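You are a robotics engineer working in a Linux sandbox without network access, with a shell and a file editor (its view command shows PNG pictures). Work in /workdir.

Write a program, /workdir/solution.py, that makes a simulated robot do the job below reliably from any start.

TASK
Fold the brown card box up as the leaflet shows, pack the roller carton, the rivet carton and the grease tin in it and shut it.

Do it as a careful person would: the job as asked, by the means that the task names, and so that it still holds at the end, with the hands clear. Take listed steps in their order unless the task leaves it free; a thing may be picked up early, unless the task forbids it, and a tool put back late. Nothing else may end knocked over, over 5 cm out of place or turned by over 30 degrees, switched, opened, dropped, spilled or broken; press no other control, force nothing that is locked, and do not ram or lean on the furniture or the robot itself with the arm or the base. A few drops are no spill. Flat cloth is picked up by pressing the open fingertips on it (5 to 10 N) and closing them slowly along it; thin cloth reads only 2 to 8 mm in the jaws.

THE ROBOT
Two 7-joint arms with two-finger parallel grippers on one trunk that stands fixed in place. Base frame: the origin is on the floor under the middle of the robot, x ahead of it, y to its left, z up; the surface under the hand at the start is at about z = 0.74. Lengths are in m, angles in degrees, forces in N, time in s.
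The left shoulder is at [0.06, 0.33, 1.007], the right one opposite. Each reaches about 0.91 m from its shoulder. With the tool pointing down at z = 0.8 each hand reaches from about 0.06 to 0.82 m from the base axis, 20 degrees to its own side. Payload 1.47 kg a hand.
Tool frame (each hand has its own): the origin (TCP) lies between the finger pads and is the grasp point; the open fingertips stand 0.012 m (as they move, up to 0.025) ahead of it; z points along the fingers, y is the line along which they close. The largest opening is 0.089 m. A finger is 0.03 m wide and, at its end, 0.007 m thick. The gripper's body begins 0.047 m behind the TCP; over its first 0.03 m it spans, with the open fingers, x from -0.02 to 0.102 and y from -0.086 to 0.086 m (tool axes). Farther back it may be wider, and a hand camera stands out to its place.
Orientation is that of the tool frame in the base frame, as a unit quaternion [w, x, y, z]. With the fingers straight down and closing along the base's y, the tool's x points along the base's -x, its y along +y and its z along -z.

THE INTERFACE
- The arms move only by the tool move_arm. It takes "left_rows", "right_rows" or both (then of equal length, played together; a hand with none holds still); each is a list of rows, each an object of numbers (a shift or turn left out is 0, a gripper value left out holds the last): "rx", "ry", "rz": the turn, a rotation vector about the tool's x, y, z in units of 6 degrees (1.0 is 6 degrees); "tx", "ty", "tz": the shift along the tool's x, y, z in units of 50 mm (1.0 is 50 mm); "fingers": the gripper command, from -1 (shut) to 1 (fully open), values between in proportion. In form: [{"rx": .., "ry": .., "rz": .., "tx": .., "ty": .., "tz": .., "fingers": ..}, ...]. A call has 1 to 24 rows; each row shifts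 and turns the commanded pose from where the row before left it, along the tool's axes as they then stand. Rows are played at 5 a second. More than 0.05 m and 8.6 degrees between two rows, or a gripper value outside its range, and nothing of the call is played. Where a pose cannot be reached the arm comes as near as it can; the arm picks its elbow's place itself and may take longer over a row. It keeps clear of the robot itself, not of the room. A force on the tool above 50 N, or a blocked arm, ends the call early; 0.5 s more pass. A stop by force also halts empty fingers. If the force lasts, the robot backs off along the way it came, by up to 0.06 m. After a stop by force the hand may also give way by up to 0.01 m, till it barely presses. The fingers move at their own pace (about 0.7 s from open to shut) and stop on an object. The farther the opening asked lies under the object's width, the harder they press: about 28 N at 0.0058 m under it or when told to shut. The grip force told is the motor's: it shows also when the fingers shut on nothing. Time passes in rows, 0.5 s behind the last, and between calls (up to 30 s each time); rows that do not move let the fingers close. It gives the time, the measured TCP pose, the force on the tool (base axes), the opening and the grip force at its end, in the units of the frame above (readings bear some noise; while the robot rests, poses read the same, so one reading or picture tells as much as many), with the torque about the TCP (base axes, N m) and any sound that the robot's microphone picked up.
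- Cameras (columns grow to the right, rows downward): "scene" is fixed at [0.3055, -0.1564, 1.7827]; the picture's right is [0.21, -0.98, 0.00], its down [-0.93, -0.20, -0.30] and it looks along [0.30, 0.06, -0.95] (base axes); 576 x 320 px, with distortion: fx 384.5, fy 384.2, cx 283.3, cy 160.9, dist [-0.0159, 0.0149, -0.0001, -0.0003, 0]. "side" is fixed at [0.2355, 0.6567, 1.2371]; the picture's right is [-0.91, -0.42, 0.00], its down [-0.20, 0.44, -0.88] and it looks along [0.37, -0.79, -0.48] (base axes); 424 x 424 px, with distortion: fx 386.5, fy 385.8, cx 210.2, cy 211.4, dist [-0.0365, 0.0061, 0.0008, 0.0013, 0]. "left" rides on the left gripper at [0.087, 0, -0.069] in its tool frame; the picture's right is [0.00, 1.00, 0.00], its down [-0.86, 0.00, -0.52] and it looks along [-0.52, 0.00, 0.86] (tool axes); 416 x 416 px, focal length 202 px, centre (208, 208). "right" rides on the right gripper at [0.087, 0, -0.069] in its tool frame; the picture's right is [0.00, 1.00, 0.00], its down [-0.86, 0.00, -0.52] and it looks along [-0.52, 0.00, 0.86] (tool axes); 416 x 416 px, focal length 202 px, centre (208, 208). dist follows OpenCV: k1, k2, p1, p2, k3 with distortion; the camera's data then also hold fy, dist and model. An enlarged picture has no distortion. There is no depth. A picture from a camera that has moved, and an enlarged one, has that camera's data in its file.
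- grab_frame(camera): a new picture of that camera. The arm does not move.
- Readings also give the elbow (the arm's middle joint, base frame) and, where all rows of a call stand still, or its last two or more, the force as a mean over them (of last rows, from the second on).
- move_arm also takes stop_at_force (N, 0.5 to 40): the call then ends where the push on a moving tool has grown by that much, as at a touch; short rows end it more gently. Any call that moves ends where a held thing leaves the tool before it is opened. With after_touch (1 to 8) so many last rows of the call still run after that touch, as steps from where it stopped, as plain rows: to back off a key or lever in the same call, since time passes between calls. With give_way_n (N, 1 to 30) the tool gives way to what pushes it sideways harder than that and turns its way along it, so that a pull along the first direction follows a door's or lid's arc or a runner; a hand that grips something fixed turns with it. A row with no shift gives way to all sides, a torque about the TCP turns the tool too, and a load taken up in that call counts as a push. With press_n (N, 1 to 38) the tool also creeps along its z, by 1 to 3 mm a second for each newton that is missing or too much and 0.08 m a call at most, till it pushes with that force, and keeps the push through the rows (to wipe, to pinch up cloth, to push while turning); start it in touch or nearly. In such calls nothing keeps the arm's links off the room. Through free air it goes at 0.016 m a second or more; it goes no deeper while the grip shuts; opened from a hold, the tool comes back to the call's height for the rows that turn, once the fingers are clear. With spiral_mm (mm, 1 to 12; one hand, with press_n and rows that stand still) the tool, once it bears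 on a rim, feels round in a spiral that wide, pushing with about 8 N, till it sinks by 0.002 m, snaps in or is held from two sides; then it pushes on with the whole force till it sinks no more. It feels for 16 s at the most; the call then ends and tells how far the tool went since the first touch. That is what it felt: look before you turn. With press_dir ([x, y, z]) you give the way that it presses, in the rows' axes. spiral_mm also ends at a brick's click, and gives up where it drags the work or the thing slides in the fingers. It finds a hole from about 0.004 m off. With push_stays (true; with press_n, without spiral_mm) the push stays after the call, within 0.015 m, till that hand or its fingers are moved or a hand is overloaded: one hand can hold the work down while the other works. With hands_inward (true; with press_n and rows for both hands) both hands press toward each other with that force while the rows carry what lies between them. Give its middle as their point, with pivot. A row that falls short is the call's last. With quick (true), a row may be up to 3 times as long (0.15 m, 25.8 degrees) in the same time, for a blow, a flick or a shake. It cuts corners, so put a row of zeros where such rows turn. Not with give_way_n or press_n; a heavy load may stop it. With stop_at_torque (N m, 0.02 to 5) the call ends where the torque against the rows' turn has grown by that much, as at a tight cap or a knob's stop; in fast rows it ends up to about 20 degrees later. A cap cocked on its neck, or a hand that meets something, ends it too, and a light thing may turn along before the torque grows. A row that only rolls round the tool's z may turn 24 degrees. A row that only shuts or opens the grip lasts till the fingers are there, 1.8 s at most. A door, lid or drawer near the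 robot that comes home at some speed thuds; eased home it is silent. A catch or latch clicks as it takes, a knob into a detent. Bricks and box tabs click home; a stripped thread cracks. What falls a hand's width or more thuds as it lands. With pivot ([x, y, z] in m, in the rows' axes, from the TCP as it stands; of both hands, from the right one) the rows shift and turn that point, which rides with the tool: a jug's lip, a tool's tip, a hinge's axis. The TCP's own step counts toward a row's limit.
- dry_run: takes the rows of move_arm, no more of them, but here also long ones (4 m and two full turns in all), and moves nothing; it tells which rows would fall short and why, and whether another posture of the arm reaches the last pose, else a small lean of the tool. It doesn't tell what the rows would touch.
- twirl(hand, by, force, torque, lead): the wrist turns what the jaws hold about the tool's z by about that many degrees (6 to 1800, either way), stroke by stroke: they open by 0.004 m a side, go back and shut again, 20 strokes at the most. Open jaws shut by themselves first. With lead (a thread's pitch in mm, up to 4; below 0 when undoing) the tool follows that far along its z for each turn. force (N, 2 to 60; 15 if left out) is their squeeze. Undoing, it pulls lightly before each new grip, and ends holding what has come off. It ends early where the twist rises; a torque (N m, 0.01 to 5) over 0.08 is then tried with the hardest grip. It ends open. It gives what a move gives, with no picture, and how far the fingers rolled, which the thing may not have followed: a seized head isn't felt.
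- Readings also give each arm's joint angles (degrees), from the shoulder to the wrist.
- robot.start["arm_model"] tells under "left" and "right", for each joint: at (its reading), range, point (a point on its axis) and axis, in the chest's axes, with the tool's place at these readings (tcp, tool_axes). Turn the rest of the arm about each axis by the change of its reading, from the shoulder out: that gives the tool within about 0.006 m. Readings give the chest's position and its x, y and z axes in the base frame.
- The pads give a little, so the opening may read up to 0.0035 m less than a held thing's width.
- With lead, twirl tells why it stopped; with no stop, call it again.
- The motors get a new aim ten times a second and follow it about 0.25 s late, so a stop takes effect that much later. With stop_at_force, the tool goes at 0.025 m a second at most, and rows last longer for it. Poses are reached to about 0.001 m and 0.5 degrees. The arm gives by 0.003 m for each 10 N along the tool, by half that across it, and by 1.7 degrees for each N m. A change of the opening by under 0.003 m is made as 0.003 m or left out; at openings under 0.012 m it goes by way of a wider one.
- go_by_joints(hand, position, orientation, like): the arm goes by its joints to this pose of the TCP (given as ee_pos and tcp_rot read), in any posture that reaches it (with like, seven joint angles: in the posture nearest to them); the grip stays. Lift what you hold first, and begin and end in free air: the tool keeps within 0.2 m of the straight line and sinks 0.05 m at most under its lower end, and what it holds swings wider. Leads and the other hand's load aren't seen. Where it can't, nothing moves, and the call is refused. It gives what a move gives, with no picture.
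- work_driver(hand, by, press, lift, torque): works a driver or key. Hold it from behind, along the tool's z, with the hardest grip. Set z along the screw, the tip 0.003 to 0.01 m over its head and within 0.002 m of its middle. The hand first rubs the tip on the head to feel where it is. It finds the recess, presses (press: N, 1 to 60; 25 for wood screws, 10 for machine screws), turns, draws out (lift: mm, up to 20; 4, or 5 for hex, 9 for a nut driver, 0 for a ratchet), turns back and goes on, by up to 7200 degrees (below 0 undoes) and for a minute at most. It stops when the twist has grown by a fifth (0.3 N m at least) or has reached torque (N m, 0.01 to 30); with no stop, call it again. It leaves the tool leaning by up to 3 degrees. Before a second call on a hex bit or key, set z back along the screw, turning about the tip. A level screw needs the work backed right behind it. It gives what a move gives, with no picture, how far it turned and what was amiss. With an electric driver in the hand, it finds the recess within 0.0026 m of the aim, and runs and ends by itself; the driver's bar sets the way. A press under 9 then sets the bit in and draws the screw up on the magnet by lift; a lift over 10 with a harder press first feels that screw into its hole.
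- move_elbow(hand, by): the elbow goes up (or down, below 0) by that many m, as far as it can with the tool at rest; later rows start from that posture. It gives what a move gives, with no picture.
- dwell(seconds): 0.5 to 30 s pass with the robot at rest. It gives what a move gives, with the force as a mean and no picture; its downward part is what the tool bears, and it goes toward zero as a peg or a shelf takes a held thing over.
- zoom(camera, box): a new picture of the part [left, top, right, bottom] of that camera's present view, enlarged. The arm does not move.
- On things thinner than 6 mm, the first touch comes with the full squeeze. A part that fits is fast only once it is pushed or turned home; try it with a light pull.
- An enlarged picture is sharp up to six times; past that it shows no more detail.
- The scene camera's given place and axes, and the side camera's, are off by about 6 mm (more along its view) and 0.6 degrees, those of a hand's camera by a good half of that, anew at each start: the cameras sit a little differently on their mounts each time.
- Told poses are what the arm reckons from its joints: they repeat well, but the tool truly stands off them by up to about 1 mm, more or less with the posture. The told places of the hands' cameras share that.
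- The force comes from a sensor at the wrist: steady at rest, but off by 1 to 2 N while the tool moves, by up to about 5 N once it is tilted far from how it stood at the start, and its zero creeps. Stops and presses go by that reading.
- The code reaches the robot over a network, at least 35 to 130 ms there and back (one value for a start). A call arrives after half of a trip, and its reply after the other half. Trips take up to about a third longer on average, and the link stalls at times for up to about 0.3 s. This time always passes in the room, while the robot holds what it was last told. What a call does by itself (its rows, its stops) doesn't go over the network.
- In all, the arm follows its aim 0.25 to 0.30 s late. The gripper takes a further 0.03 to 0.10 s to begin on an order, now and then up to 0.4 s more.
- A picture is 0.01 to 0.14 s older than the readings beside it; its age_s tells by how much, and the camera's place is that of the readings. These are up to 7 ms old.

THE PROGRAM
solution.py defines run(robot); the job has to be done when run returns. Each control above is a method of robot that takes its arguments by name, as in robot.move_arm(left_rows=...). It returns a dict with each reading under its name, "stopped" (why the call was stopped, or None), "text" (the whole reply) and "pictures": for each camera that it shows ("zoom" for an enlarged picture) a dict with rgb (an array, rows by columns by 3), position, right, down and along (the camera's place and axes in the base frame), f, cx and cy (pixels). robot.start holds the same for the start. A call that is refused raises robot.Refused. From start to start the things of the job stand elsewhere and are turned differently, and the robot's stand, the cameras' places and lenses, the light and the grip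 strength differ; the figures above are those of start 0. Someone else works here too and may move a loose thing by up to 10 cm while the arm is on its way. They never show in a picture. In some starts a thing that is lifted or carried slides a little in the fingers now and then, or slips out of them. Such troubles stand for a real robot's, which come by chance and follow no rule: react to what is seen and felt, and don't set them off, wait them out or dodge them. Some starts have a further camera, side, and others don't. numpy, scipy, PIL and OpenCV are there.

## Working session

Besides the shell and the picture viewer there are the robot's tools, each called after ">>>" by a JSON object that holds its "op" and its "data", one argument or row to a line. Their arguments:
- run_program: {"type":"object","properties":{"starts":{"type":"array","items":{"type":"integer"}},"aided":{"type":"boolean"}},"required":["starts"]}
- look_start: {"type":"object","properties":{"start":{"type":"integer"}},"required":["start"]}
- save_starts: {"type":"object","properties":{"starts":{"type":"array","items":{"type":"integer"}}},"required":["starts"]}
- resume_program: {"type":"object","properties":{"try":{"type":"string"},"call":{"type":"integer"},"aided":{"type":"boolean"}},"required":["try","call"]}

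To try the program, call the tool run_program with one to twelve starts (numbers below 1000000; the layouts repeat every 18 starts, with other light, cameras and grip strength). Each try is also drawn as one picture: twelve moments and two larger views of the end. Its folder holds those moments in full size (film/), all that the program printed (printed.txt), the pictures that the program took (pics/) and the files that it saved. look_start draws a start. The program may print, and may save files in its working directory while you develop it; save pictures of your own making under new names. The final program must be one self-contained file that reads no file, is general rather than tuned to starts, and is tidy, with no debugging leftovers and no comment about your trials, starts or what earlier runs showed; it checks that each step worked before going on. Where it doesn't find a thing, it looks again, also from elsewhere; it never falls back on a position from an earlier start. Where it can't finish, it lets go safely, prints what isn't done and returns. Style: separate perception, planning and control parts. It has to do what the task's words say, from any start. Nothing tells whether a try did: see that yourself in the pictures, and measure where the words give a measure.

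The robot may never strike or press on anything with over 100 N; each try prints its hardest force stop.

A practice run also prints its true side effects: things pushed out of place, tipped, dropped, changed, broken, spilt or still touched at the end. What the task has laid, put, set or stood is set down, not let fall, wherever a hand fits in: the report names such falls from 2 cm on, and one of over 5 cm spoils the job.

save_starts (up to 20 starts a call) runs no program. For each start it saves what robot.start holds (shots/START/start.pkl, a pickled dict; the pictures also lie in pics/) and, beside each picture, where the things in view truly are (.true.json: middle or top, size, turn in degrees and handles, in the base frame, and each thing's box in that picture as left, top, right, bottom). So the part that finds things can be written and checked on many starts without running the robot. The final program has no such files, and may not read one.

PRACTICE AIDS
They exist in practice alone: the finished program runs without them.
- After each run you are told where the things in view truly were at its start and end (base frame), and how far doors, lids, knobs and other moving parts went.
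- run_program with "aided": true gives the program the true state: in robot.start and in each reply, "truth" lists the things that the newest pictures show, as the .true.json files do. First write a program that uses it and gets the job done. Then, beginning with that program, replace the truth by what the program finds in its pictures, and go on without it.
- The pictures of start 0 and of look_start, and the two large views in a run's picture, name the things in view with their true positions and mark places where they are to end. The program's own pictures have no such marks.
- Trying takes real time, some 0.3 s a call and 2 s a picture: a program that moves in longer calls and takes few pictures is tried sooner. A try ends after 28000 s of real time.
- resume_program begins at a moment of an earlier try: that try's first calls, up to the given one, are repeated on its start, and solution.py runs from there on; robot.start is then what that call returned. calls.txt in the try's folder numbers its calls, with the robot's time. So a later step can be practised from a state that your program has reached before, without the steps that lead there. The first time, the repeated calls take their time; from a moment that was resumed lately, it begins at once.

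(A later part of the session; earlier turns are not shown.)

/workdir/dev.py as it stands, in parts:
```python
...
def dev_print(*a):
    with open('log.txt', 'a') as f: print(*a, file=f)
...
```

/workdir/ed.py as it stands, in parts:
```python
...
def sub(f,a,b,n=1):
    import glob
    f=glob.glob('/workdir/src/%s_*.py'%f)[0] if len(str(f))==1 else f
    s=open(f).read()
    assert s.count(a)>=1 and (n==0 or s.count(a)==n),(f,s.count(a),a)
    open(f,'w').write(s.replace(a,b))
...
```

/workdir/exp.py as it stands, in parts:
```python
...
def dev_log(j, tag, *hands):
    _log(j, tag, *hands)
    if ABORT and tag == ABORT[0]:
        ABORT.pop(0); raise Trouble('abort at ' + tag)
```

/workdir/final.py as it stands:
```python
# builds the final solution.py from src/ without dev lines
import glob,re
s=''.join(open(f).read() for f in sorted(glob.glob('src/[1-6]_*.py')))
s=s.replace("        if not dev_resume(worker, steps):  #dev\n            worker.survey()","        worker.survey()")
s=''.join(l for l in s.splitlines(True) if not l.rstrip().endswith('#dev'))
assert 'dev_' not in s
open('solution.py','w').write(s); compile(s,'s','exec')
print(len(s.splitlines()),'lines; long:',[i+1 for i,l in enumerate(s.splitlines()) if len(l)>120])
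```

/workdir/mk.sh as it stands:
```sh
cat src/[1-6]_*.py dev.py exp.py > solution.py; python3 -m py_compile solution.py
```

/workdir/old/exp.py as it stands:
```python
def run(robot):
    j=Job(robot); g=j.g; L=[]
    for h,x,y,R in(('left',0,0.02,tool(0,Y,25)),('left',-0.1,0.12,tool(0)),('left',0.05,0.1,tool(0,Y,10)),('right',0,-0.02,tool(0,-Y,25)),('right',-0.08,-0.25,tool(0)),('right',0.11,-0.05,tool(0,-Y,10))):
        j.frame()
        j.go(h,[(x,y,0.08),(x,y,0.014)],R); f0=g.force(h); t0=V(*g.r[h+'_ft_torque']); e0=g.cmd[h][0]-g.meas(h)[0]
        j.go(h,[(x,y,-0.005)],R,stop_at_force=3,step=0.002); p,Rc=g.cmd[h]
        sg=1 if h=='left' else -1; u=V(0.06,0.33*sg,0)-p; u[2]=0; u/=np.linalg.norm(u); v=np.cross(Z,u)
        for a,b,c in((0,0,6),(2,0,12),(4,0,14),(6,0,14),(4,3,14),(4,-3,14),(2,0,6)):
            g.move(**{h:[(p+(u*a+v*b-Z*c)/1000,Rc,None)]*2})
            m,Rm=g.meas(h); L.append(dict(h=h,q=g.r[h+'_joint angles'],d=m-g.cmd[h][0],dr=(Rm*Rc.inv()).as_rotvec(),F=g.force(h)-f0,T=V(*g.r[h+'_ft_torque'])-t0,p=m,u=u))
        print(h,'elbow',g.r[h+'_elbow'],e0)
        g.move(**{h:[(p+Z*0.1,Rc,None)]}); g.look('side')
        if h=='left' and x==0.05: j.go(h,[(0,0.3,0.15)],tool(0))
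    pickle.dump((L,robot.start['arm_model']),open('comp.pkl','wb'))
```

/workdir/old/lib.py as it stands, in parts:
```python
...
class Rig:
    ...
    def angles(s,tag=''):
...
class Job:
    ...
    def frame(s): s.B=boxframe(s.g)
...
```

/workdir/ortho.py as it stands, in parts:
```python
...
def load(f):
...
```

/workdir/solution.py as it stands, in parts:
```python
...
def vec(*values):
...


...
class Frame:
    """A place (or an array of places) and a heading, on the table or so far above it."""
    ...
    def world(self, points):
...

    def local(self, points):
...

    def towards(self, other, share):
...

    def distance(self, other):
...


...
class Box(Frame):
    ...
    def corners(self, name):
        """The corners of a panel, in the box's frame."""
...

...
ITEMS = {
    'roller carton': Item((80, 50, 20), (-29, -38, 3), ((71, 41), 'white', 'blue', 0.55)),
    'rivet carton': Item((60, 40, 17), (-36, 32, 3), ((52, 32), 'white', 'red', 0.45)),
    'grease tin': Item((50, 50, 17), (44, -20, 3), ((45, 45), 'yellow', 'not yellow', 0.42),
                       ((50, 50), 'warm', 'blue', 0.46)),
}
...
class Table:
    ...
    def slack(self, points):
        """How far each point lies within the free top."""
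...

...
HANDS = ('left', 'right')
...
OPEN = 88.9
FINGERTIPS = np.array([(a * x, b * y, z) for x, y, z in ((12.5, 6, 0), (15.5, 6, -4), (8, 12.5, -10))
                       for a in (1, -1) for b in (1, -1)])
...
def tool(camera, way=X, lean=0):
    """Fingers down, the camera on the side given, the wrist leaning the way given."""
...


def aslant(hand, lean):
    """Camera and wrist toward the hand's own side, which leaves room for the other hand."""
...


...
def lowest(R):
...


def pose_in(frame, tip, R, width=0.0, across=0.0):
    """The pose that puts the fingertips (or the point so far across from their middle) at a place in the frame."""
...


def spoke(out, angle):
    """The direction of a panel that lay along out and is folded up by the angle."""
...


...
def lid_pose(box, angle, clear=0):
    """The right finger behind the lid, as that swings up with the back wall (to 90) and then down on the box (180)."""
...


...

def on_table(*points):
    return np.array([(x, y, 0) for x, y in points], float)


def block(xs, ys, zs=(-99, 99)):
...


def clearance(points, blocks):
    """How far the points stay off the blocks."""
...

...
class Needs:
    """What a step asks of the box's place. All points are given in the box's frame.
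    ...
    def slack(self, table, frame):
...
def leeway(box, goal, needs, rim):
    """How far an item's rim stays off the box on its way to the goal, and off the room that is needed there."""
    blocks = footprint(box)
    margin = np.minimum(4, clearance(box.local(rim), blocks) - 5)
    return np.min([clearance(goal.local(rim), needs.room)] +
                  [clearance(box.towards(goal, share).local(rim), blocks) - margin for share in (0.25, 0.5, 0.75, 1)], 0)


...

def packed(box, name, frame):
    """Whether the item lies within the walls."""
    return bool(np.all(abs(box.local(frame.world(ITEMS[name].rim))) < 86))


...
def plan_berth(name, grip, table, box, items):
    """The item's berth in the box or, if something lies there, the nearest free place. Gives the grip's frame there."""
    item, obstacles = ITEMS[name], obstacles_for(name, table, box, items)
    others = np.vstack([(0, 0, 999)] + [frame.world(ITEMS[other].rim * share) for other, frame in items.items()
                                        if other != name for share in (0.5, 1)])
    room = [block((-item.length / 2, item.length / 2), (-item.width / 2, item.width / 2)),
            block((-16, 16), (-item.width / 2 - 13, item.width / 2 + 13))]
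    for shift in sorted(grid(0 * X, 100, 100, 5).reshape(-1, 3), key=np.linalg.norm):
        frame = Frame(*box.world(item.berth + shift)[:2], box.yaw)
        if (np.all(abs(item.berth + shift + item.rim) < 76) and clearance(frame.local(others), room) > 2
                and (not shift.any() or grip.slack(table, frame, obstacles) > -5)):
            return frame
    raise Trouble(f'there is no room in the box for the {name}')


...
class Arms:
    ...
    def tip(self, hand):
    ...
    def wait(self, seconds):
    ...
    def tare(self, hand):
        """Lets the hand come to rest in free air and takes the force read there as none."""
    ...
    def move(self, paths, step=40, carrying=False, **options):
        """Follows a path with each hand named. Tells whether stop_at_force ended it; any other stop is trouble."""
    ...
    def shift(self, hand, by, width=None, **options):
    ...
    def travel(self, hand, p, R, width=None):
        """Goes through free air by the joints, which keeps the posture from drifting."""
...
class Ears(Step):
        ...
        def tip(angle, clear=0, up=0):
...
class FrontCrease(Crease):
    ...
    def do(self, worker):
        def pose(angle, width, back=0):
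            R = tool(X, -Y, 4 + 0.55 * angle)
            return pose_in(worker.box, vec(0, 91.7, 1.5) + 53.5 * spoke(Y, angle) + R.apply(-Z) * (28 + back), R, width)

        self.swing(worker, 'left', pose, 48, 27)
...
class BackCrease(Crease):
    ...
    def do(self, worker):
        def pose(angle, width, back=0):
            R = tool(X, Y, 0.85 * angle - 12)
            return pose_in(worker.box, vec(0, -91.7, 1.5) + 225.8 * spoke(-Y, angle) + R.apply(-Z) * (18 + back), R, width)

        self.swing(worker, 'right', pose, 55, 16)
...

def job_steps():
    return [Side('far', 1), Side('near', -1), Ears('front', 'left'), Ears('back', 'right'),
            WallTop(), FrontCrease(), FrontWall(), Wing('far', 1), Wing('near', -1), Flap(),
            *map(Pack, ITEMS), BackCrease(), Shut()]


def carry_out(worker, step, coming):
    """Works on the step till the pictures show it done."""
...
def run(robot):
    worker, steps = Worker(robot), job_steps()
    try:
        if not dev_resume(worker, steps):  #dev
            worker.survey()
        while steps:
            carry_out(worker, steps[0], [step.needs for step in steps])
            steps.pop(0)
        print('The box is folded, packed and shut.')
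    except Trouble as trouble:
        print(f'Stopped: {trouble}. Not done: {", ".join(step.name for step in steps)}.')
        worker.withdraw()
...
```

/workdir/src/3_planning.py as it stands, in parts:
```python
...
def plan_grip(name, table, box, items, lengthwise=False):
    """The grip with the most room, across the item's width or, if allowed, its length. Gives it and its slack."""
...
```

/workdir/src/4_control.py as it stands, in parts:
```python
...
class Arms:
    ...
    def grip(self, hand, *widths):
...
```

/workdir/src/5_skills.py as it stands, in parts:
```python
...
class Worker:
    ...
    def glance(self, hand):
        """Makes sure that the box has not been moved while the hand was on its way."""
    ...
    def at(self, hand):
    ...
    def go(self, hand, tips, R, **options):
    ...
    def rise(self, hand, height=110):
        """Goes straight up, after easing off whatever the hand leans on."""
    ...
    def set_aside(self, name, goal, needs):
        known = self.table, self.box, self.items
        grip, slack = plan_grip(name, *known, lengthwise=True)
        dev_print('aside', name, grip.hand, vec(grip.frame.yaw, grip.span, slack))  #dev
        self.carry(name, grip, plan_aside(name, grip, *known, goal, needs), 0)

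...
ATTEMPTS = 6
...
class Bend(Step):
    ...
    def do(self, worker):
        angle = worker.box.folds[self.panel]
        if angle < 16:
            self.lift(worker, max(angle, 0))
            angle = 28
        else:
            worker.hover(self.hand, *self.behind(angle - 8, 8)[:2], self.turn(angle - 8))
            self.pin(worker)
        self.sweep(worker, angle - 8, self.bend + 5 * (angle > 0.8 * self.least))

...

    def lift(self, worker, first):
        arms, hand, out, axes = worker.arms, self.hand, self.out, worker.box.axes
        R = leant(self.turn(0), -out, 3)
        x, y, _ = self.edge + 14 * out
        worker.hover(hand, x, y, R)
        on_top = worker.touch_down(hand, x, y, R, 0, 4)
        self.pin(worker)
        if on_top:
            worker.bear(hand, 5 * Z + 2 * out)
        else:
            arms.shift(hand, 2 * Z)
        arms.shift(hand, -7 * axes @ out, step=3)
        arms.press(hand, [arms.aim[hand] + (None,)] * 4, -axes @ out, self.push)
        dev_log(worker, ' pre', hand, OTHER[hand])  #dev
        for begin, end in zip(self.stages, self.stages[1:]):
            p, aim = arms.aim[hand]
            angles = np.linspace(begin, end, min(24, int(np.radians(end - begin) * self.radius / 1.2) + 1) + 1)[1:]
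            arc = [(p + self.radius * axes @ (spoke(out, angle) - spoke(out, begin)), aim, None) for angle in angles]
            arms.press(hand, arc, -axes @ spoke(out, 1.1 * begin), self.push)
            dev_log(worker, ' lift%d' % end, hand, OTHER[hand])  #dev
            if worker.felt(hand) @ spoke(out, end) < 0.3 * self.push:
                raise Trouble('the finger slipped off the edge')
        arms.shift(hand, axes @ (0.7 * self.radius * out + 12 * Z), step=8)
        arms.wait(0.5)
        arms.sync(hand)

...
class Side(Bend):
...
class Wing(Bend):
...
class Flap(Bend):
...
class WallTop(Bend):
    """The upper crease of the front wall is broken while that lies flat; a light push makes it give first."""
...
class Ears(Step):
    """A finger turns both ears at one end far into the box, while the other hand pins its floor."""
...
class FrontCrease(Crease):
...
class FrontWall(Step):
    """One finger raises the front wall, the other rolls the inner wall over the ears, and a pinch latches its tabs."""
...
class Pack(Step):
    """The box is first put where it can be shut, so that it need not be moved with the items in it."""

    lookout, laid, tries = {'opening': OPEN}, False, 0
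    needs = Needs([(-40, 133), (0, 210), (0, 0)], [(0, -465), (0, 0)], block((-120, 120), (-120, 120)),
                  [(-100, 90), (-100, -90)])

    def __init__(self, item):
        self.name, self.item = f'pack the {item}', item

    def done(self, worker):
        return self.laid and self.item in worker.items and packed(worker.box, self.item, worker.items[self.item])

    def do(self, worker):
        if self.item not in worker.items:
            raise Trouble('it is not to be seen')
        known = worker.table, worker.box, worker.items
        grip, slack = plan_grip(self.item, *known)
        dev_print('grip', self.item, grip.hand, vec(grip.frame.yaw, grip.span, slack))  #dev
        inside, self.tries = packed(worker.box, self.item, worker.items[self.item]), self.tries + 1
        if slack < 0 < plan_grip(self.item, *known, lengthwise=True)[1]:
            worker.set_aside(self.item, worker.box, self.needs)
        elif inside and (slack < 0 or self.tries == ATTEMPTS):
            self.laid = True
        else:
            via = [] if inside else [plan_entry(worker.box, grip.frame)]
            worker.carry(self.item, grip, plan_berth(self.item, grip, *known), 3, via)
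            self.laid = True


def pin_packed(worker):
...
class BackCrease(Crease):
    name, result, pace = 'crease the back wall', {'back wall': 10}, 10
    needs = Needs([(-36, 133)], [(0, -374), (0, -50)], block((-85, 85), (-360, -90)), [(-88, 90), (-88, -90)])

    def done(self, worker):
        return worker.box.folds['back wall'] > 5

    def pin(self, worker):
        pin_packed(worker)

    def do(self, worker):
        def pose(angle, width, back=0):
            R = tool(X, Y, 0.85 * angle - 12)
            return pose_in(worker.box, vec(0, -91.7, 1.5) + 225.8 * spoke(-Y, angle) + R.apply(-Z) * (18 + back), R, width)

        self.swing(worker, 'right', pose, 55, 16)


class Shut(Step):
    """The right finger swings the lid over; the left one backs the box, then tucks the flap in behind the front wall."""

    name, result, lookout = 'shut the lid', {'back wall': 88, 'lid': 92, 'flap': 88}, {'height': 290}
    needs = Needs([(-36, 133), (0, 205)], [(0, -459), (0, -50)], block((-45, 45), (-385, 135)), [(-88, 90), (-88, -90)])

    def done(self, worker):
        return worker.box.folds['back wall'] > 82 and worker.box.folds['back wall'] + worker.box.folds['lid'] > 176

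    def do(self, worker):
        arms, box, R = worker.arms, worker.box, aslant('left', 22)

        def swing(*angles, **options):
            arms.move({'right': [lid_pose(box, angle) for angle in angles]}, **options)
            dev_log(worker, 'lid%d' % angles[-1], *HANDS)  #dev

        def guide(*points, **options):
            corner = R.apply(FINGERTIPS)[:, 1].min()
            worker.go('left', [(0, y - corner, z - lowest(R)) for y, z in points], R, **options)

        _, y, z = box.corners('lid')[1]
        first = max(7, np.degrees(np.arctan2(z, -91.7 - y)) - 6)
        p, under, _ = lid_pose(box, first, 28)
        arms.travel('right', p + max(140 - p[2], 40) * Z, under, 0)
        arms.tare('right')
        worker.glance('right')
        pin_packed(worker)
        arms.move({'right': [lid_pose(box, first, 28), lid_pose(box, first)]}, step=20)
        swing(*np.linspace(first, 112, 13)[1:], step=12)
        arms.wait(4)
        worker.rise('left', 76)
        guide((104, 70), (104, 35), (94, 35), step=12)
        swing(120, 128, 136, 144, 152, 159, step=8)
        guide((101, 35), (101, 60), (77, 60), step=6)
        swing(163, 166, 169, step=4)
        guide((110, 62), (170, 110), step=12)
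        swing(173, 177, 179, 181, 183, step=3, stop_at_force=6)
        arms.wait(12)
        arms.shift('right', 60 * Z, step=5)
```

```bash
cd /workdir && ls runs/059_start201 runs/059_start201/film runs/059_start201/pics | head -100; python3 - <<'E'
import pickle,glob,numpy as np
for f in sorted(glob.glob('runs/059_start201/d*.pkl')):
    d=pickle.load(open(f,'rb')); t=d['truth']
    print(f[-18:], [(k,np.round(np.array(t[k]['centre'])*1000).tolist(),t[k].get('yaw'),t[k].get('tilt'), k in t['seen']) for k in ('rivet carton','brown card box') if k in t])
E
```

```text
runs/059_start201:
calls.txt
d001_glance.pkl
d002_glance.pkl
d003_glance.pkl
d004_watch.pkl
d005_glance.pkl
d006_glance.pkl
d007_glance.pkl
d008_watch.pkl
d009_glance.pkl
d010_glance.pkl
d011_glance.pkl
d012_watch.pkl
d013_glance.pkl
d014_glance.pkl
d015_glance.pkl
d016_watch.pkl
film
film.png
joints.txt
log.txt
pics
printed.txt
solution.py
state_0984.pkl
state_1012.pkl
state_1057.pkl
state_1103.pkl

runs/059_start201/film:
00_775s.png
01_817s.png
02_817s.png
03_860s.png
04_906s.png
05_953s.png
06_953s.png
07_1004s.png
08_1057s.png
09_1113s.png
10_1113s.png
11_1167s.png

runs/059_start201/pics:
630_right.json
630_right.png
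633_left.json
633_left.png
637_left.json
637_left.png
648_left.json
648_left.png
649_right.json
649_right.png
652_right.json
652_right.png
655_left.json
655_left.png
659_left.json
659_left.png
675_left.json
675_left.png
676_right.json
676_right.png
679_right.json
679_right.png
682_left.json
682_left.png
686_left.json
686_left.png
702_left.json
702_left.png
703_right.json
703_right.png
706_right.json
706_right.png
709_left.json
709_left.png
714_left.json
714_left.png
733_left.json
733_left.png
734_right.json
734_right.png
01/d001_glance.pkl [('rivet carton', [573.0, 94.0, 751.0], 177.0, 0, True), ('brown card box', [590.0, 33.0, 741.0], -180.0, 0, True)]
01/d002_glance.pkl [('rivet carton', [573.0, 94.0, 751.0], 177.0, 0, True), ('brown card box', [590.0, 33.0, 741.0], -180.0, 0, True)]
01/d003_glance.pkl [('rivet carton', [573.0, 94.0, 751.0], 177.0, 0, True), ('brown card box', [590.0, 33.0, 741.0], -180.0, 0, True)]
201/d004_watch.pkl [('rivet carton', [573.0, 94.0, 751.0], 177.0, 0, True), ('brown card box', [590.0, 33.0, 741.0], -180.0, 0, True)]
01/d005_glance.pkl [('rivet carton', [573.0, 94.0, 751.0], 177.0, 0, True), ('brown card box', [590.0, 33.0, 741.0], -180.0, 0, True)]
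01/d006_glance.pkl [('rivet carton', [573.0, 94.0, 751.0], 177.0, 0, True), ('brown card box', [590.0, 33.0, 741.0], -180.0, 0, True)]
01/d007_glance.pkl [('rivet carton', [573.0, 94.0, 751.0], 177.0, 0, True), ('brown card box', [590.0, 33.0, 741.0], -180.0, 0, True)]
201/d008_watch.pkl [('rivet carton', [573.0, 93.0, 751.0], 178.0, 0, True), ('brown card box', [590.0, 33.0, 741.0], -180.0, 0, True)]
01/d009_glance.pkl [('rivet carton', [573.0, 93.0, 751.0], 178.0, 0, True), ('brown card box', [590.0, 33.0, 741.0], -180.0, 0, True)]
01/d010_glance.pkl [('rivet carton', [573.0, 93.0, 751.0], 178.0, 0, True), ('brown card box', [590.0, 33.0, 741.0], -180.0, 0, True)]
01/d011_glance.pkl [('rivet carton', [573.0, 93.0, 751.0], 178.0, 0, True), ('brown card box', [590.0, 33.0, 741.0], -180.0, 0, True)]
201/d012_watch.pkl [('rivet carton', [572.0, 93.0, 751.0], 177.0, 0, True), ('brown card box', [591.0, 32.0, 741.0], -180.0, 0, True)]
01/d013_glance.pkl [('rivet carton', [572.0, 93.0, 751.0], 177.0, 0, True), ('brown card box', [591.0, 32.0, 741.0], -180.0, 0, True)]
01/d014_glance.pkl [('rivet carton', [572.0, 93.0, 751.0], 177.0, 0, True), ('brown card box', [591.0, 32.0, 741.0], -180.0, 0, True)]
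01/d015_glance.pkl [('rivet carton', [572.0, 93.0, 751.0], 177.0, 0, True), ('brown card box', [591.0, 32.0, 741.0], -180.0, 0, True)]
201/d016_watch.pkl [('rivet carton', [575.0, 91.0, 751.0], -179.0, 0, True), ('brown card box', [596.0, 31.0, 741.0], -178.0, 0, True)]
```

```bash
cd /workdir && cat mont.py; python3 mont.py v/a.png 3 1.0 runs/059_start201/pics/633_left.png runs/059_start201/pics/637_left.png runs/059_start201/pics/648_left.png runs/059_start201/pics/649_right.png runs/059_start201/pics/733_left.png runs/059_start201/pics/734_right.png
```

```text
import sys,cv2,numpy as np
def mont(files,out,cols,scale=1.0,label=True):
    ims=[cv2.imread(f) for f in files]
    ims=[cv2.resize(i,None,fx=scale,fy=scale,interpolation=cv2.INTER_CUBIC if scale>1 else cv2.INTER_AREA) for i in ims]
    h=max(i.shape[0] for i in ims);w=max(i.shape[1] for i in ims)
    rows=(len(ims)+cols-1)//cols
    M=np.zeros((h*rows,w*cols,3),np.uint8)
    for k,i in enumerate(ims):
        if label: cv2.putText(i,files[k].split('/')[-1][:-4],(3,14),0,0.5,(0,0,255),1)
        M[k//cols*h:k//cols*h+i.shape[0],k%cols*w:k%cols*w+i.shape[1]]=i
    cv2.imwrite(out,M)
if __name__=='__main__':
    mont(sys.argv[4:],sys.argv[1],int(sys.argv[2]),float(sys.argv[3]))
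```

View /workdir/v/a.png

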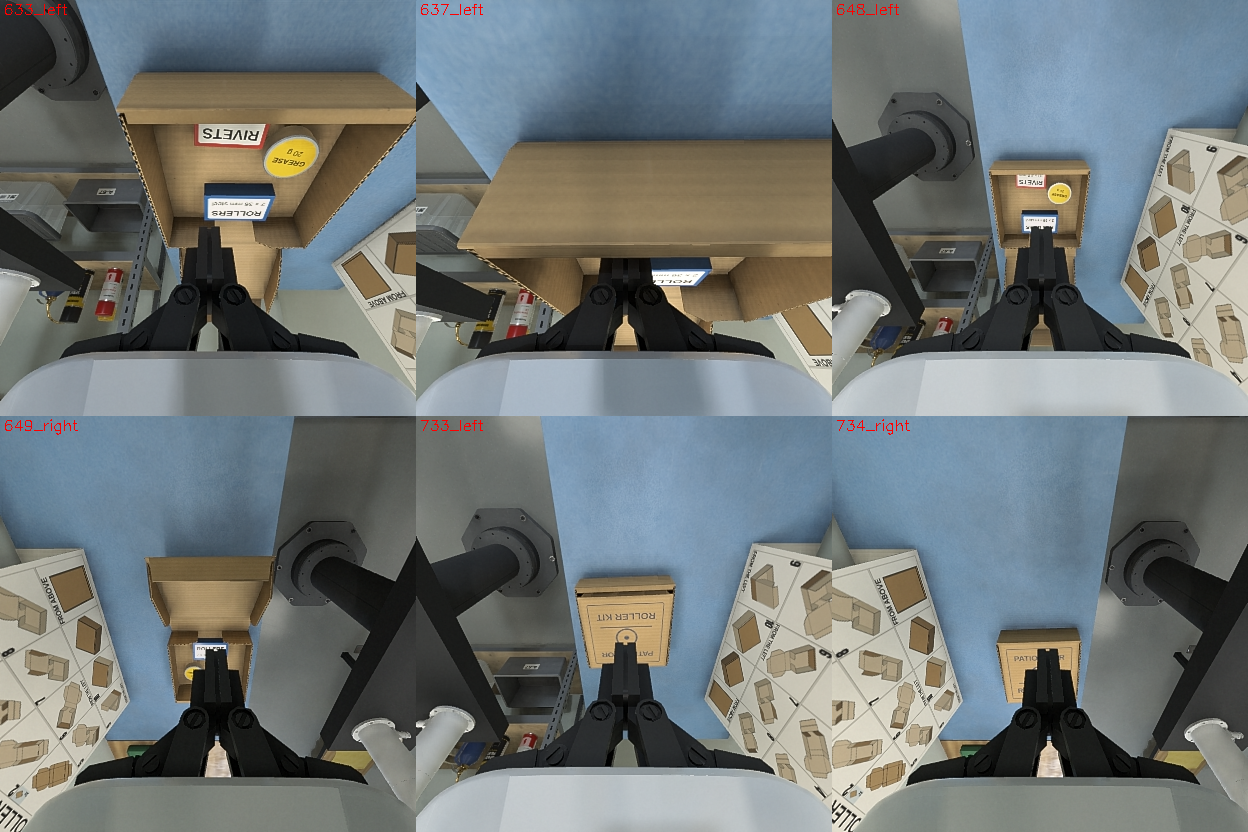

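```bash
cd /workdir && ls runs/054_start201/pics/*.png | awk -F/ '{print $NF}' | tr '\n' ' ' | tail -c 700; echo; grep -nE "^ *(4[6-9][0-9]|5[0-9][0-9])\b" runs/054_start201/calls.txt | cut -c1-100 | sed -n '1,130p' | awk 'NR%1==0' | grep -i grab; grep "item 0" runs/054_start201/log.txt | tail -22; head -30 runs/059_start201/calls.txt | cut -c1-100 | head -3; tail -n +560 runs/059_start201/calls.txt | head -20 | cut -c1-120
```

```text
29_right.png 333_left.png 336_right.png 340_right.png 365_left.png 366_right.png 369_right.png 373_right.png 376_left.png 380_left.png 408_left.png 409_right.png 412_right.png 416_right.png 419_left.png 423_left.png 451_left.png 452_right.png 455_right.png 459_right.png 462_left.png 466_left.png 494_left.png 495_right.png 500_left.png 504_left.png 505_right.png 509_right.png 515_left.png 516_right.png 522_left.png 537_left.png 538_right.png 543_left.png 554_left.png 555_right.png 560_left.png 573_left.png 574_right.png 581_right.png 595_left.png 596_right.png 600_right.png 604_left.png 609_left.png 625_left.png 626_right.png 629_right.png 632_left.png 636_left.png 659_left.png 660_right.png 
464:464 805.1 s grab_frame
465:465 805.2 s grab_frame
470:470 811.3 s grab_frame
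485:485 839.1 s grab_frame
486:486 839.2 s grab_frame
491:491 846.9 s grab_frame
501:501 863.6 s grab_frame
502:502 863.7 s grab_frame
507:507 871.7 s grab_frame
520:520 895.4 s grab_frame
521:521 895.5 s grab_frame
527:527 905.3 s grab_frame
541:541 933.6 s grab_frame
542:542 933.7 s grab_frame
546:546 940.5 s grab_frame
550:550 945.3 s grab_frame
554:554 950.0 s grab_frame
570:570 983.4 s grab_frame
571:571 983.5 s grab_frame
574:574 987.1 s grab_frame
577:577 989.7 s grab_frame
581:581 994.4 s grab_frame
      item 0 1.87 60 [700.9 230.2 172. ]
      item 0 0.00 50 None
      item 0 0.74 50 [ 651.3 -272.2    0. ]
      item 0 1.76 60 [701.9 229.2 172. ]
      item 0 1.25 80 [590.4 -11.8   0. ]
      item 0 1.91 60 [555.   66.1   0. ]
      item 0 0.00 50 None
      item 0 0.74 50 [ 650.3 -273.2    0. ]
      item 0 1.43 50 [ 598.3 -390.2    0. ]
      item 0 1.49 80 [590.2 -10.8   0. ]
      item 0 1.87 60 [554.8  66.    0. ]
      item 0 1.42 50 [631.8  61.4   0. ]
      item 0 0.00 80 None
      item 0 0.00 80 None
      item 0 1.84 60 [554.9  66.2 178. ]
      item 0 1.39 50 [631.9  61.4   0. ]
      item 0 0.00 80 None
      item 0 0.59 80 [463.6 -99.3  90. ]
      item 0 0.00 60 None
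      item 0 0.00 60 None
      item 0 0.00 50 None
      item 0 0.70 50 [666.5 108.8   0. ]
1 2.0 s go_by_joints
2 3.7 s go_by_joints
3 4.8 s dwell
560 972.0 s move_arm
561 974.0 s move_arm
562 974.8 s move_arm
563 976.0 s move_arm
564 977.0 s move_arm
565 978.2 s move_arm
566 979.6 s go_by_joints
567 980.8 s move_arm
568 983.5 s go_by_joints
569 984.6 s dwell
570 986.3 s go_by_joints
571 987.5 s dwell
572 987.5 s grab_frame
573 989.0 s go_by_joints
574 990.1 s dwell
575 990.2 s grab_frame
576 991.4 s move_arm
577 993.1 s move_arm
578 994.8 s move_arm
579 995.0 s grab_frame
```

```bash
cd /workdir && for r in runs/05[1-48]_*; do grep -E "lid183" $r/log.txt | sed -E 's/.* r \[/r [/; s/ (ns|fs|fw|wt|iw|nw|fwg|nfe|ffe|nbe|fbe)[0-9]+//g' | tr '\n' ' '; grep -B1 "lid183" $r/log.txt | grep -o ">>.*" | cut -c1-70 | tr '\n' ' '; tail -n 30 $r/log.txt | grep WATCH | tail -1 | grep -oE "bw[0-9]+ lid[0-9]+" ; done; grep -B1 lid183 runs/059*/log.txt | cut -c1-200
```

```text
bw87 lid92
bw88 lid92
bw87 lid92
bw88 lid92
bw88 lid92
bw86 lid92
r [ 0.8 32.8 54.7] F[-0.1 -0.2  2.4] w0.0 T 493.0 -32.0 y1.0 lid92 flap88 bw88 lid92
r [ 0.3 33.1 55.2] F[-0.7 -0.9  3.7] w0.0 T 497.0 90.0 y-4.0 lid92 flap88 bw87 lid92
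r [-0.4 34.  54.7] F[-0.3  0.   1.8] w0.0 T 540.0 61.0 y1.0 lid93 flap87 bw87 lid92
r [ 0.2 32.9 55. ] F[-0.1 -0.5  2.2] w0.0 T 542.0 70.0 y0.0 lid92 flap88 bw87 lid92
r [-0.7 33.6 54.7] F[-0.5 -0.1  2.4] w0.0 T 583.0 48.0 y-1.0 lid93 flap88 bw88 lid92
r [ 0.7 33.5 55. ] F[-1.3 -1.1  3.9] w0.0 T 531.0 12.0 y0.0 lid92 flap88 bw87 lid92
r [-0.3 33.5 54.7] F[ 0.1 -0.1  1.2] w0.0 T 584.0 65.0 y1.0 lid92 flap88 bw103 lid92
r [ 0.1 33.1 54.7] F[-0.7 -0.1  3. ] w0.0 T 584.0 -23.0 y2.0 lid92 flap88 bw87 lid92
r [ 0.3 32.5 54.9] F[-2.8 -1.1  6. ] w0.0 T  bw90 lid92
r [ 0.7 32.5 54.6] F[-1.1 -0.3  4. ] w0.0 T  bw89 lid92
r [-0.1 32.9 55.2] F[-0.8 -0.8  3.6] w0.0 T  bw87 lid92
r [ 0.3 34.  55.3] F[0.1 0.5 2.7] w0.0 T  bw86 lid92
r [ 0.6 33.6 54.8] F[-0.3 -0.5  2.5] w0.0 T  bw88 lid92
r [-0.5 32.7 54.3] F[-0.8 -0.3  3. ] w0.0 T  bw88 lid92
r [-0.3 33.3 54.6] F[-0.8 -0.1  3.1] w0.0 T 602.0 -3.0 y-1.0 bw90 lid92 flap88 bw87 lid92
1142.0 lid169 l [ 0.6 90.1 64. ] F[-0.1  1.7 -0.9] w0.0 r [ 0.2 31.3 80.7] F[-0.4 -1.2  2. ] w0.0 T 596.0 31.0 y2.0 ns90 fs89 nbe90 fbe89 fw90 wt87 iw92 bw87 lid81 flap98 nw93 fwg96
1146.8 lid183 l [  1.  182.6 114.5] F[ 0.   0.  -0.2] w0.0 r [ 0.5 33.8 65.7] F[0.3 0.1 0.9] w0.0 T 596.0 31.0 y2.0 ns90 fs89 nbe90 fbe89 fw90 wt87 iw92 bw87 lid89 flap90 nw93 fwg96
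```

```bash
cd /workdir && for r in runs/04[4-9]_* runs/05[0-4]_*; do echo -n "$(basename $r): "; grep -E "lid112" $r/log.txt | grep -oE "nw[0-9]+ fwg[0-9]+" | tr '\n' ' ';  grep -B1 "==== shut" $r/log.txt | grep WATCH | grep -oE "nw[0-9]+ fwg[0-9]+" | head -1 | tr '\n' ' '; echo; done | paste - - - | column -t -s$'\t'
```

```text
bash: column: command not found
grep: runs/045_start0/log.txt: No such file or directory
grep: runs/045_start0/log.txt: No such file or directory
```

```bash
cd /workdir && for r in runs/04[6-9]_* runs/05[0-4]_*; do echo -n "$(basename $r | cut -c10-): "; grep -E "lid112" $r/log.txt | grep -oE "nw[0-9]+ fwg[0-9]+" | tr '\n' ' ';  grep -B1 "==== shut" $r/log.txt | grep WATCH | grep -oE "nw[0-9]+ fwg[0-9]+" | head -1 | tr '\n' ' '; echo; done | paste - - - 
```

```text
0: nw97 fwg99 	11: nw98 fwg99 	13: nw98 fwg99 
15: nw98 fwg100 	11: 	19: 
20: nw100 fwg99 	21: nw99 fwg100 	22: nw98 fwg100 
24: nw99 fwg100 	41: 	25: nw98 fwg100 
26: nw97 fwg100 	27: nw98 fwg100 	28: nw97 fwg100 
30: nw98 fwg100 	38: nw98 fwg99 	32: nw96 fwg97 
33: nw96 fwg99 	34: nw96 fwg99 	35: nw96 fwg97 
37: nw96 fwg98 	59: nw96 fwg98 	36: nw96 fwg97 
47: nw96 fwg98 	200: 	201: 
202: 	203: 	204: 
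205: 		
```

```bash
cd /workdir && cat ed.py
python3 - <<'E'
from ed import *
sub(1,"(-29, -38, 3)","(-25, -38, 3)")
sub(1,"(-36, 32, 3)","(-33, 32, 3)")
sub(1,"(44, -20, 3)","(41, 5, 3)")
sub(3,'''def packed(box, name, frame):
    """Whether the item lies within the walls."""
    return bool(np.all(abs(box.local(frame.world(ITEMS[name].rim))) < 86))
''','''def packed(box, name, frame, limits=WALLS):
    """Whether the item lies within the walls, or within the limits given."""
    return bool(np.all(abs(box.local(frame.world(ITEMS[name].rim))[:, :2]) < limits))
''')
sub(3,'''def on_table(*points):''','''# Half the size of the room inside the walls, and of what the lid's wings and flap leave of it.
WALLS, TUCKS = vec(86, 86), vec(73, 76)


def on_table(*points):''')
sub(3,'''        if (np.all(abs(item.berth + shift + item.rim) < 76) and clearance(frame.local(others), room) > 2
''','''        if (packed(box, name, frame, TUCKS - 3) and clearance(frame.local(others), room) > 2
''')
sub(5,"lookout, laid, tries = {'opening': OPEN}, False, 0","lookout, limits, laid, tries = {'opening': OPEN}, TUCKS, False, 0")
sub(5,'''        return self.laid and self.item in worker.items and packed(worker.box, self.item, worker.items[self.item])
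''','''        frame = worker.items.get(self.item)
        return self.laid and frame is not None and packed(worker.box, self.item, frame, self.limits)
''')
sub(5,'''        elif inside and (slack < 0 or self.tries == ATTEMPTS):
            self.laid = True
''','''        elif inside and (slack < 0 or self.tries >= ATTEMPTS):
            self.laid, self.limits = True, WALLS
''')
sub(5,"[(-36, 133)","[(-33, 133)",2)
sub(5,"[(-40, 133)","[(-37, 133)")
s=open('src/5_skills.py').read()
i=s.index('class Shut(Step):')
s=s[:i]+'''class Shut(Step):
    """The right finger swings the lid over; the left one backs the box, then tucks the flap in."""

    name, result = 'shut the lid', {'back wall': 88, 'lid': 92, 'flap': 88}
    needs = Needs([(-33, 133), (0, 205)], [(0, -459), (0, -50)], block((-45, 45), (-385, 135)), [(-88, 90), (-88, -90)])
    lookout, flush = {'height': 290}, False

    def done(self, worker):
        folds = worker.box.folds
        return self.flush and folds['back wall'] > 82 and folds['back wall'] + folds['lid'] > 176

    def do(self, worker):
        arms, tucked = worker.arms, worker.box.folds['back wall'] + worker.box.folds['lid'] > 168
        if tucked:
            arms.travel('right', *lid_pose(worker.box, 155))
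            arms.tare('right')
            self.swing(worker, 166, step=12)
        else:
            self.tuck(worker)
        self.swing(worker, 173, 177, 179, 181, 183, step=3, stop_at_force=12 if tucked else 6)
        self.flush = worker.at('right')[2] < 59
        arms.wait(12)
        arms.shift('right', 60 * Z, step=5)

    def swing(self, worker, *angles, **options):
        worker.arms.move({'right': [lid_pose(worker.box, angle) for angle in angles]}, **options)
        dev_log(worker, 'lid%d' % angles[-1], *HANDS)  #dev

    def tuck(self, worker):
        arms, box, R = worker.arms, worker.box, aslant('left', 22)

        def guide(*points, **options):
            corner = R.apply(FINGERTIPS)[:, 1].min()
            worker.go('left', [(0, y - corner, z - lowest(R)) for y, z in points], R, **options)

        _, y, z = box.corners('lid')[1]
        first = max(7, np.degrees(np.arctan2(z, -91.7 - y)) - 6)
        p, under, _ = lid_pose(box, first, 28)
        arms.travel('right', p + max(140 - p[2], 40) * Z, under, 0)
        arms.tare('right')
        worker.glance('right')
        pin_packed(worker)
        arms.move({'right': [lid_pose(box, first, 28), lid_pose(box, first)]}, step=20)
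        self.swing(worker, *np.linspace(first, 112, 13)[1:], step=12)
        arms.wait(4)
        worker.rise('left', 76)
        guide((104, 70), (104, 35), (94, 35), step=12)
        self.swing(worker, 120, 128, 136, 144, 152, 159, step=8)
        guide((101, 35), (101, 60), (77, 60), step=6)
        self.swing(worker, 163, 166, 169, step=4)
        guide((110, 62), (170, 110), step=12)
'''
open('src/5_skills.py','w').write(s)
sub(6,'''def job_steps():
    return [Side('far', 1), Side('near', -1), Ears('front', 'left'), Ears('back', 'right'),
            WallTop(), FrontCrease(), FrontWall(), Wing('far', 1), Wing('near', -1), Flap(),
            *map(Pack, ITEMS), BackCrease(), Shut()]
''','''def job_steps():
    """The leaflet's steps. Those of packing come twice, so that all items are checked once the last one is in."""
    packing = [Pack(item) for item in ITEMS]
    return [Side('far', 1), Side('near', -1), Ears('front', 'left'), Ears('back', 'right'),
            WallTop(), FrontCrease(), FrontWall(), Wing('far', 1), Wing('near', -1), Flap(),
            *packing, *packing, BackCrease(), Shut()]
''')
sub(6,'''{", ".join(step.name for step in steps)}''','''{", ".join(dict.fromkeys(step.name for step in steps))}''')
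E
: > exp.py; python3 final.py; awk 'length>120 {print FNR": "$0}' solution.py
```

```text
import sys
def sub(f,a,b,n=1):
    import glob
    f=glob.glob('/workdir/src/%s_*.py'%f)[0] if len(str(f))==1 else f
    s=open(f).read()
    assert s.count(a)>=1 and (n==0 or s.count(a)==n),(f,s.count(a),a)
    open(f,'w').write(s.replace(a,b))
def between(f,a,b,new):
    import glob
    f=glob.glob('/workdir/src/%s_*.py'%f)[0]
    s=open(f).read(); i=s.index(a); j=s.index(b,i) if b else len(s)
    open(f,'w').write(s[:i]+new+s[j:])
1675 lines; long: [664, 750, 1143, 1409, 1436, 1581]
664:                   [clearance(box.towards(goal, share).local(rim), blocks) - margin for share in (0.25, 0.5, 0.75, 1)], 0)
750:     merit = np.minimum(table.slack(rims).min(-1), 15) + np.minimum(free, 30) - 0.03 * items[name].distance(Frame(x, y))[:, 0]
1143:         """Slides the box toward the goal under a finger of each hand. The card lags, so the fingers go a bit farther."""
1409:         self.needs = Needs(**wrists, room=block((-155, 155), (30 * self.sy, 160 * self.sy)), spots=[(224, 130 * self.sy)])
1436:         worker.go(hand, [tip(angle) for angle in np.linspace(last, 80, 7)[1:]] + [tip(80, 6), tip(80, 6, 75)], R, step=20)
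1581:             return pose_in(worker.box, vec(0, -91.7, 1.5) + 225.8 * spoke(-Y, angle) + R.apply(-Z) * (18 + back), R, width)
```

```bash
cd /workdir && python3 - <<'E'
from ed import *
sub(3,'''    return np.min([clearance(goal.local(rim), needs.room)] +
                  [clearance(box.towards(goal, share).local(rim), blocks) - margin for share in (0.25, 0.5, 0.75, 1)], 0)
''','''    on_the_way = [clearance(box.towards(goal, share).local(rim), blocks) - margin for share in (0.25, 0.5, 0.75, 1)]
    return np.min([clearance(goal.local(rim), needs.room), *on_the_way], 0)
''')
sub(3,'''    merit = np.minimum(table.slack(rims).min(-1), 15) + np.minimum(free, 30) - 0.03 * items[name].distance(Frame(x, y))[:, 0]
''','''    way = items[name].distance(Frame(x, y))[:, 0]
    merit = np.minimum(table.slack(rims).min(-1), 15) + np.minimum(free, 30) - 0.03 * way
''')
sub(5,'''"""Slides the box toward the goal under a finger of each hand. The card lags, so the fingers go a bit farther."""''','''"""Slides the box toward the goal under a finger of each hand. The card lags, so the fingers go farther."""''')
sub(5,'''        self.needs = Needs(**wrists, room=block((-155, 155), (30 * self.sy, 160 * self.sy)), spots=[(224, 130 * self.sy)])
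''','''        room = block((-155, 155), (30 * self.sy, 160 * self.sy))
        self.needs = Needs(**wrists, room=room, spots=[(224, 130 * self.sy)])
''')
sub(5,'''        worker.go(hand, [tip(angle) for angle in np.linspace(last, 80, 7)[1:]] + [tip(80, 6), tip(80, 6, 75)], R, step=20)
''','''        back = [tip(angle) for angle in np.linspace(last, 80, 7)[1:]]
        worker.go(hand, back + [tip(80, 6), tip(80, 6, 75)], R, step=20)
''')
sub(5,'''            R = tool(X, Y, 0.85 * angle - 12)
            return pose_in(worker.box, vec(0, -91.7, 1.5) + 225.8 * spoke(-Y, angle) + R.apply(-Z) * (18 + back), R, width)
''','''            R, root = tool(X, Y, 0.85 * angle - 12), vec(0, -91.7, 1.5) + 225.8 * spoke(-Y, angle)
            return pose_in(worker.box, root + R.apply(-Z) * (18 + back), R, width)
''')
sub(5,'''            R = tool(X, -Y, 4 + 0.55 * angle)
            return pose_in(worker.box, vec(0, 91.7, 1.5) + 53.5 * spoke(Y, angle) + R.apply(-Z) * (28 + back), R, width)
''','''            R, root = tool(X, -Y, 4 + 0.55 * angle), vec(0, 91.7, 1.5) + 53.5 * spoke(Y, angle)
            return pose_in(worker.box, root + R.apply(-Z) * (28 + back), R, width)
''')
sub(5,'''    needs = Needs([(-33, 133), (0, 205)], [(0, -459), (0, -50)], block((-45, 45), (-385, 135)), [(-88, 90), (-88, -90)])
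''','''    needs = Needs([(-33, 133), (0, 205)], [(0, -459), (0, -50)], block((-45, 45), (-385, 135)),
                  [(-88, 90), (-88, -90)])
''')
E
python3 final.py; python3 - <<'E'
import ast,re,collections
s=open('/workdir/solution.py').read(); t=ast.parse(s)
words=collections.Counter(re.findall(r'[A-Za-z_]\w*',s))
for n in ast.walk(t):
    if isinstance(n,(ast.FunctionDef,ast.ClassDef)) and words[n.name]<2: print('unused',n.name)
    if isinstance(n,ast.Attribute) and isinstance(n.ctx,ast.Store) and words[n.attr]<2: print('attr',n.attr)
    if isinstance(n,ast.FunctionDef):
        st={x.id for x in ast.walk(n) if isinstance(x,ast.Name) and isinstance(x.ctx,ast.Store)}|{a.arg for a in n.args.args}
        ld={x.id for x in ast.walk(n) if isinstance(x,ast.Name) and isinstance(x.ctx,ast.Load)}
        if st-ld-{'_','self'}: print(n.name,n.lineno,st-ld-{'_','self'})
for n in t.body:
    if isinstance(n,ast.Assign):
        for x in ast.walk(n):
            if isinstance(x,ast.Name) and isinstance(x.ctx,ast.Store) and words[x.id]<2: print('const',x.id)
print(re.findall(r'\n\n\n\n',s), [l for l in s.splitlines() if re.search('truth|PICS|dev|start0',l)])
E
sh mk.sh
```

```text
1679 lines; long: []
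set_aside 1246 {'slack'}
done 1281 {'worker'}
do 1284 {'worker'}
lift 1323 {'first'}
[] []
```

```bash
cd /workdir && python3 - <<'E'
from ed import *
sub(5,"self.lift(worker, max(angle, 0))","self.lift(worker)")
sub(5,"def lift(self, worker, first):","def lift(self, worker):")
sub(5,'''        grip, slack = plan_grip(name, *known, lengthwise=True)
        dev_print('aside', name, grip.hand, vec(grip.frame.yaw, grip.span, slack))  #dev
''','''        grip, _ = plan_grip(name, *known, lengthwise=True)
        dev_print('aside', name, grip.hand, vec(grip.frame.yaw, grip.span, _))  #dev
''')
E
sh mk.sh; cp -r src old/src060
```

```text
(no output)
```

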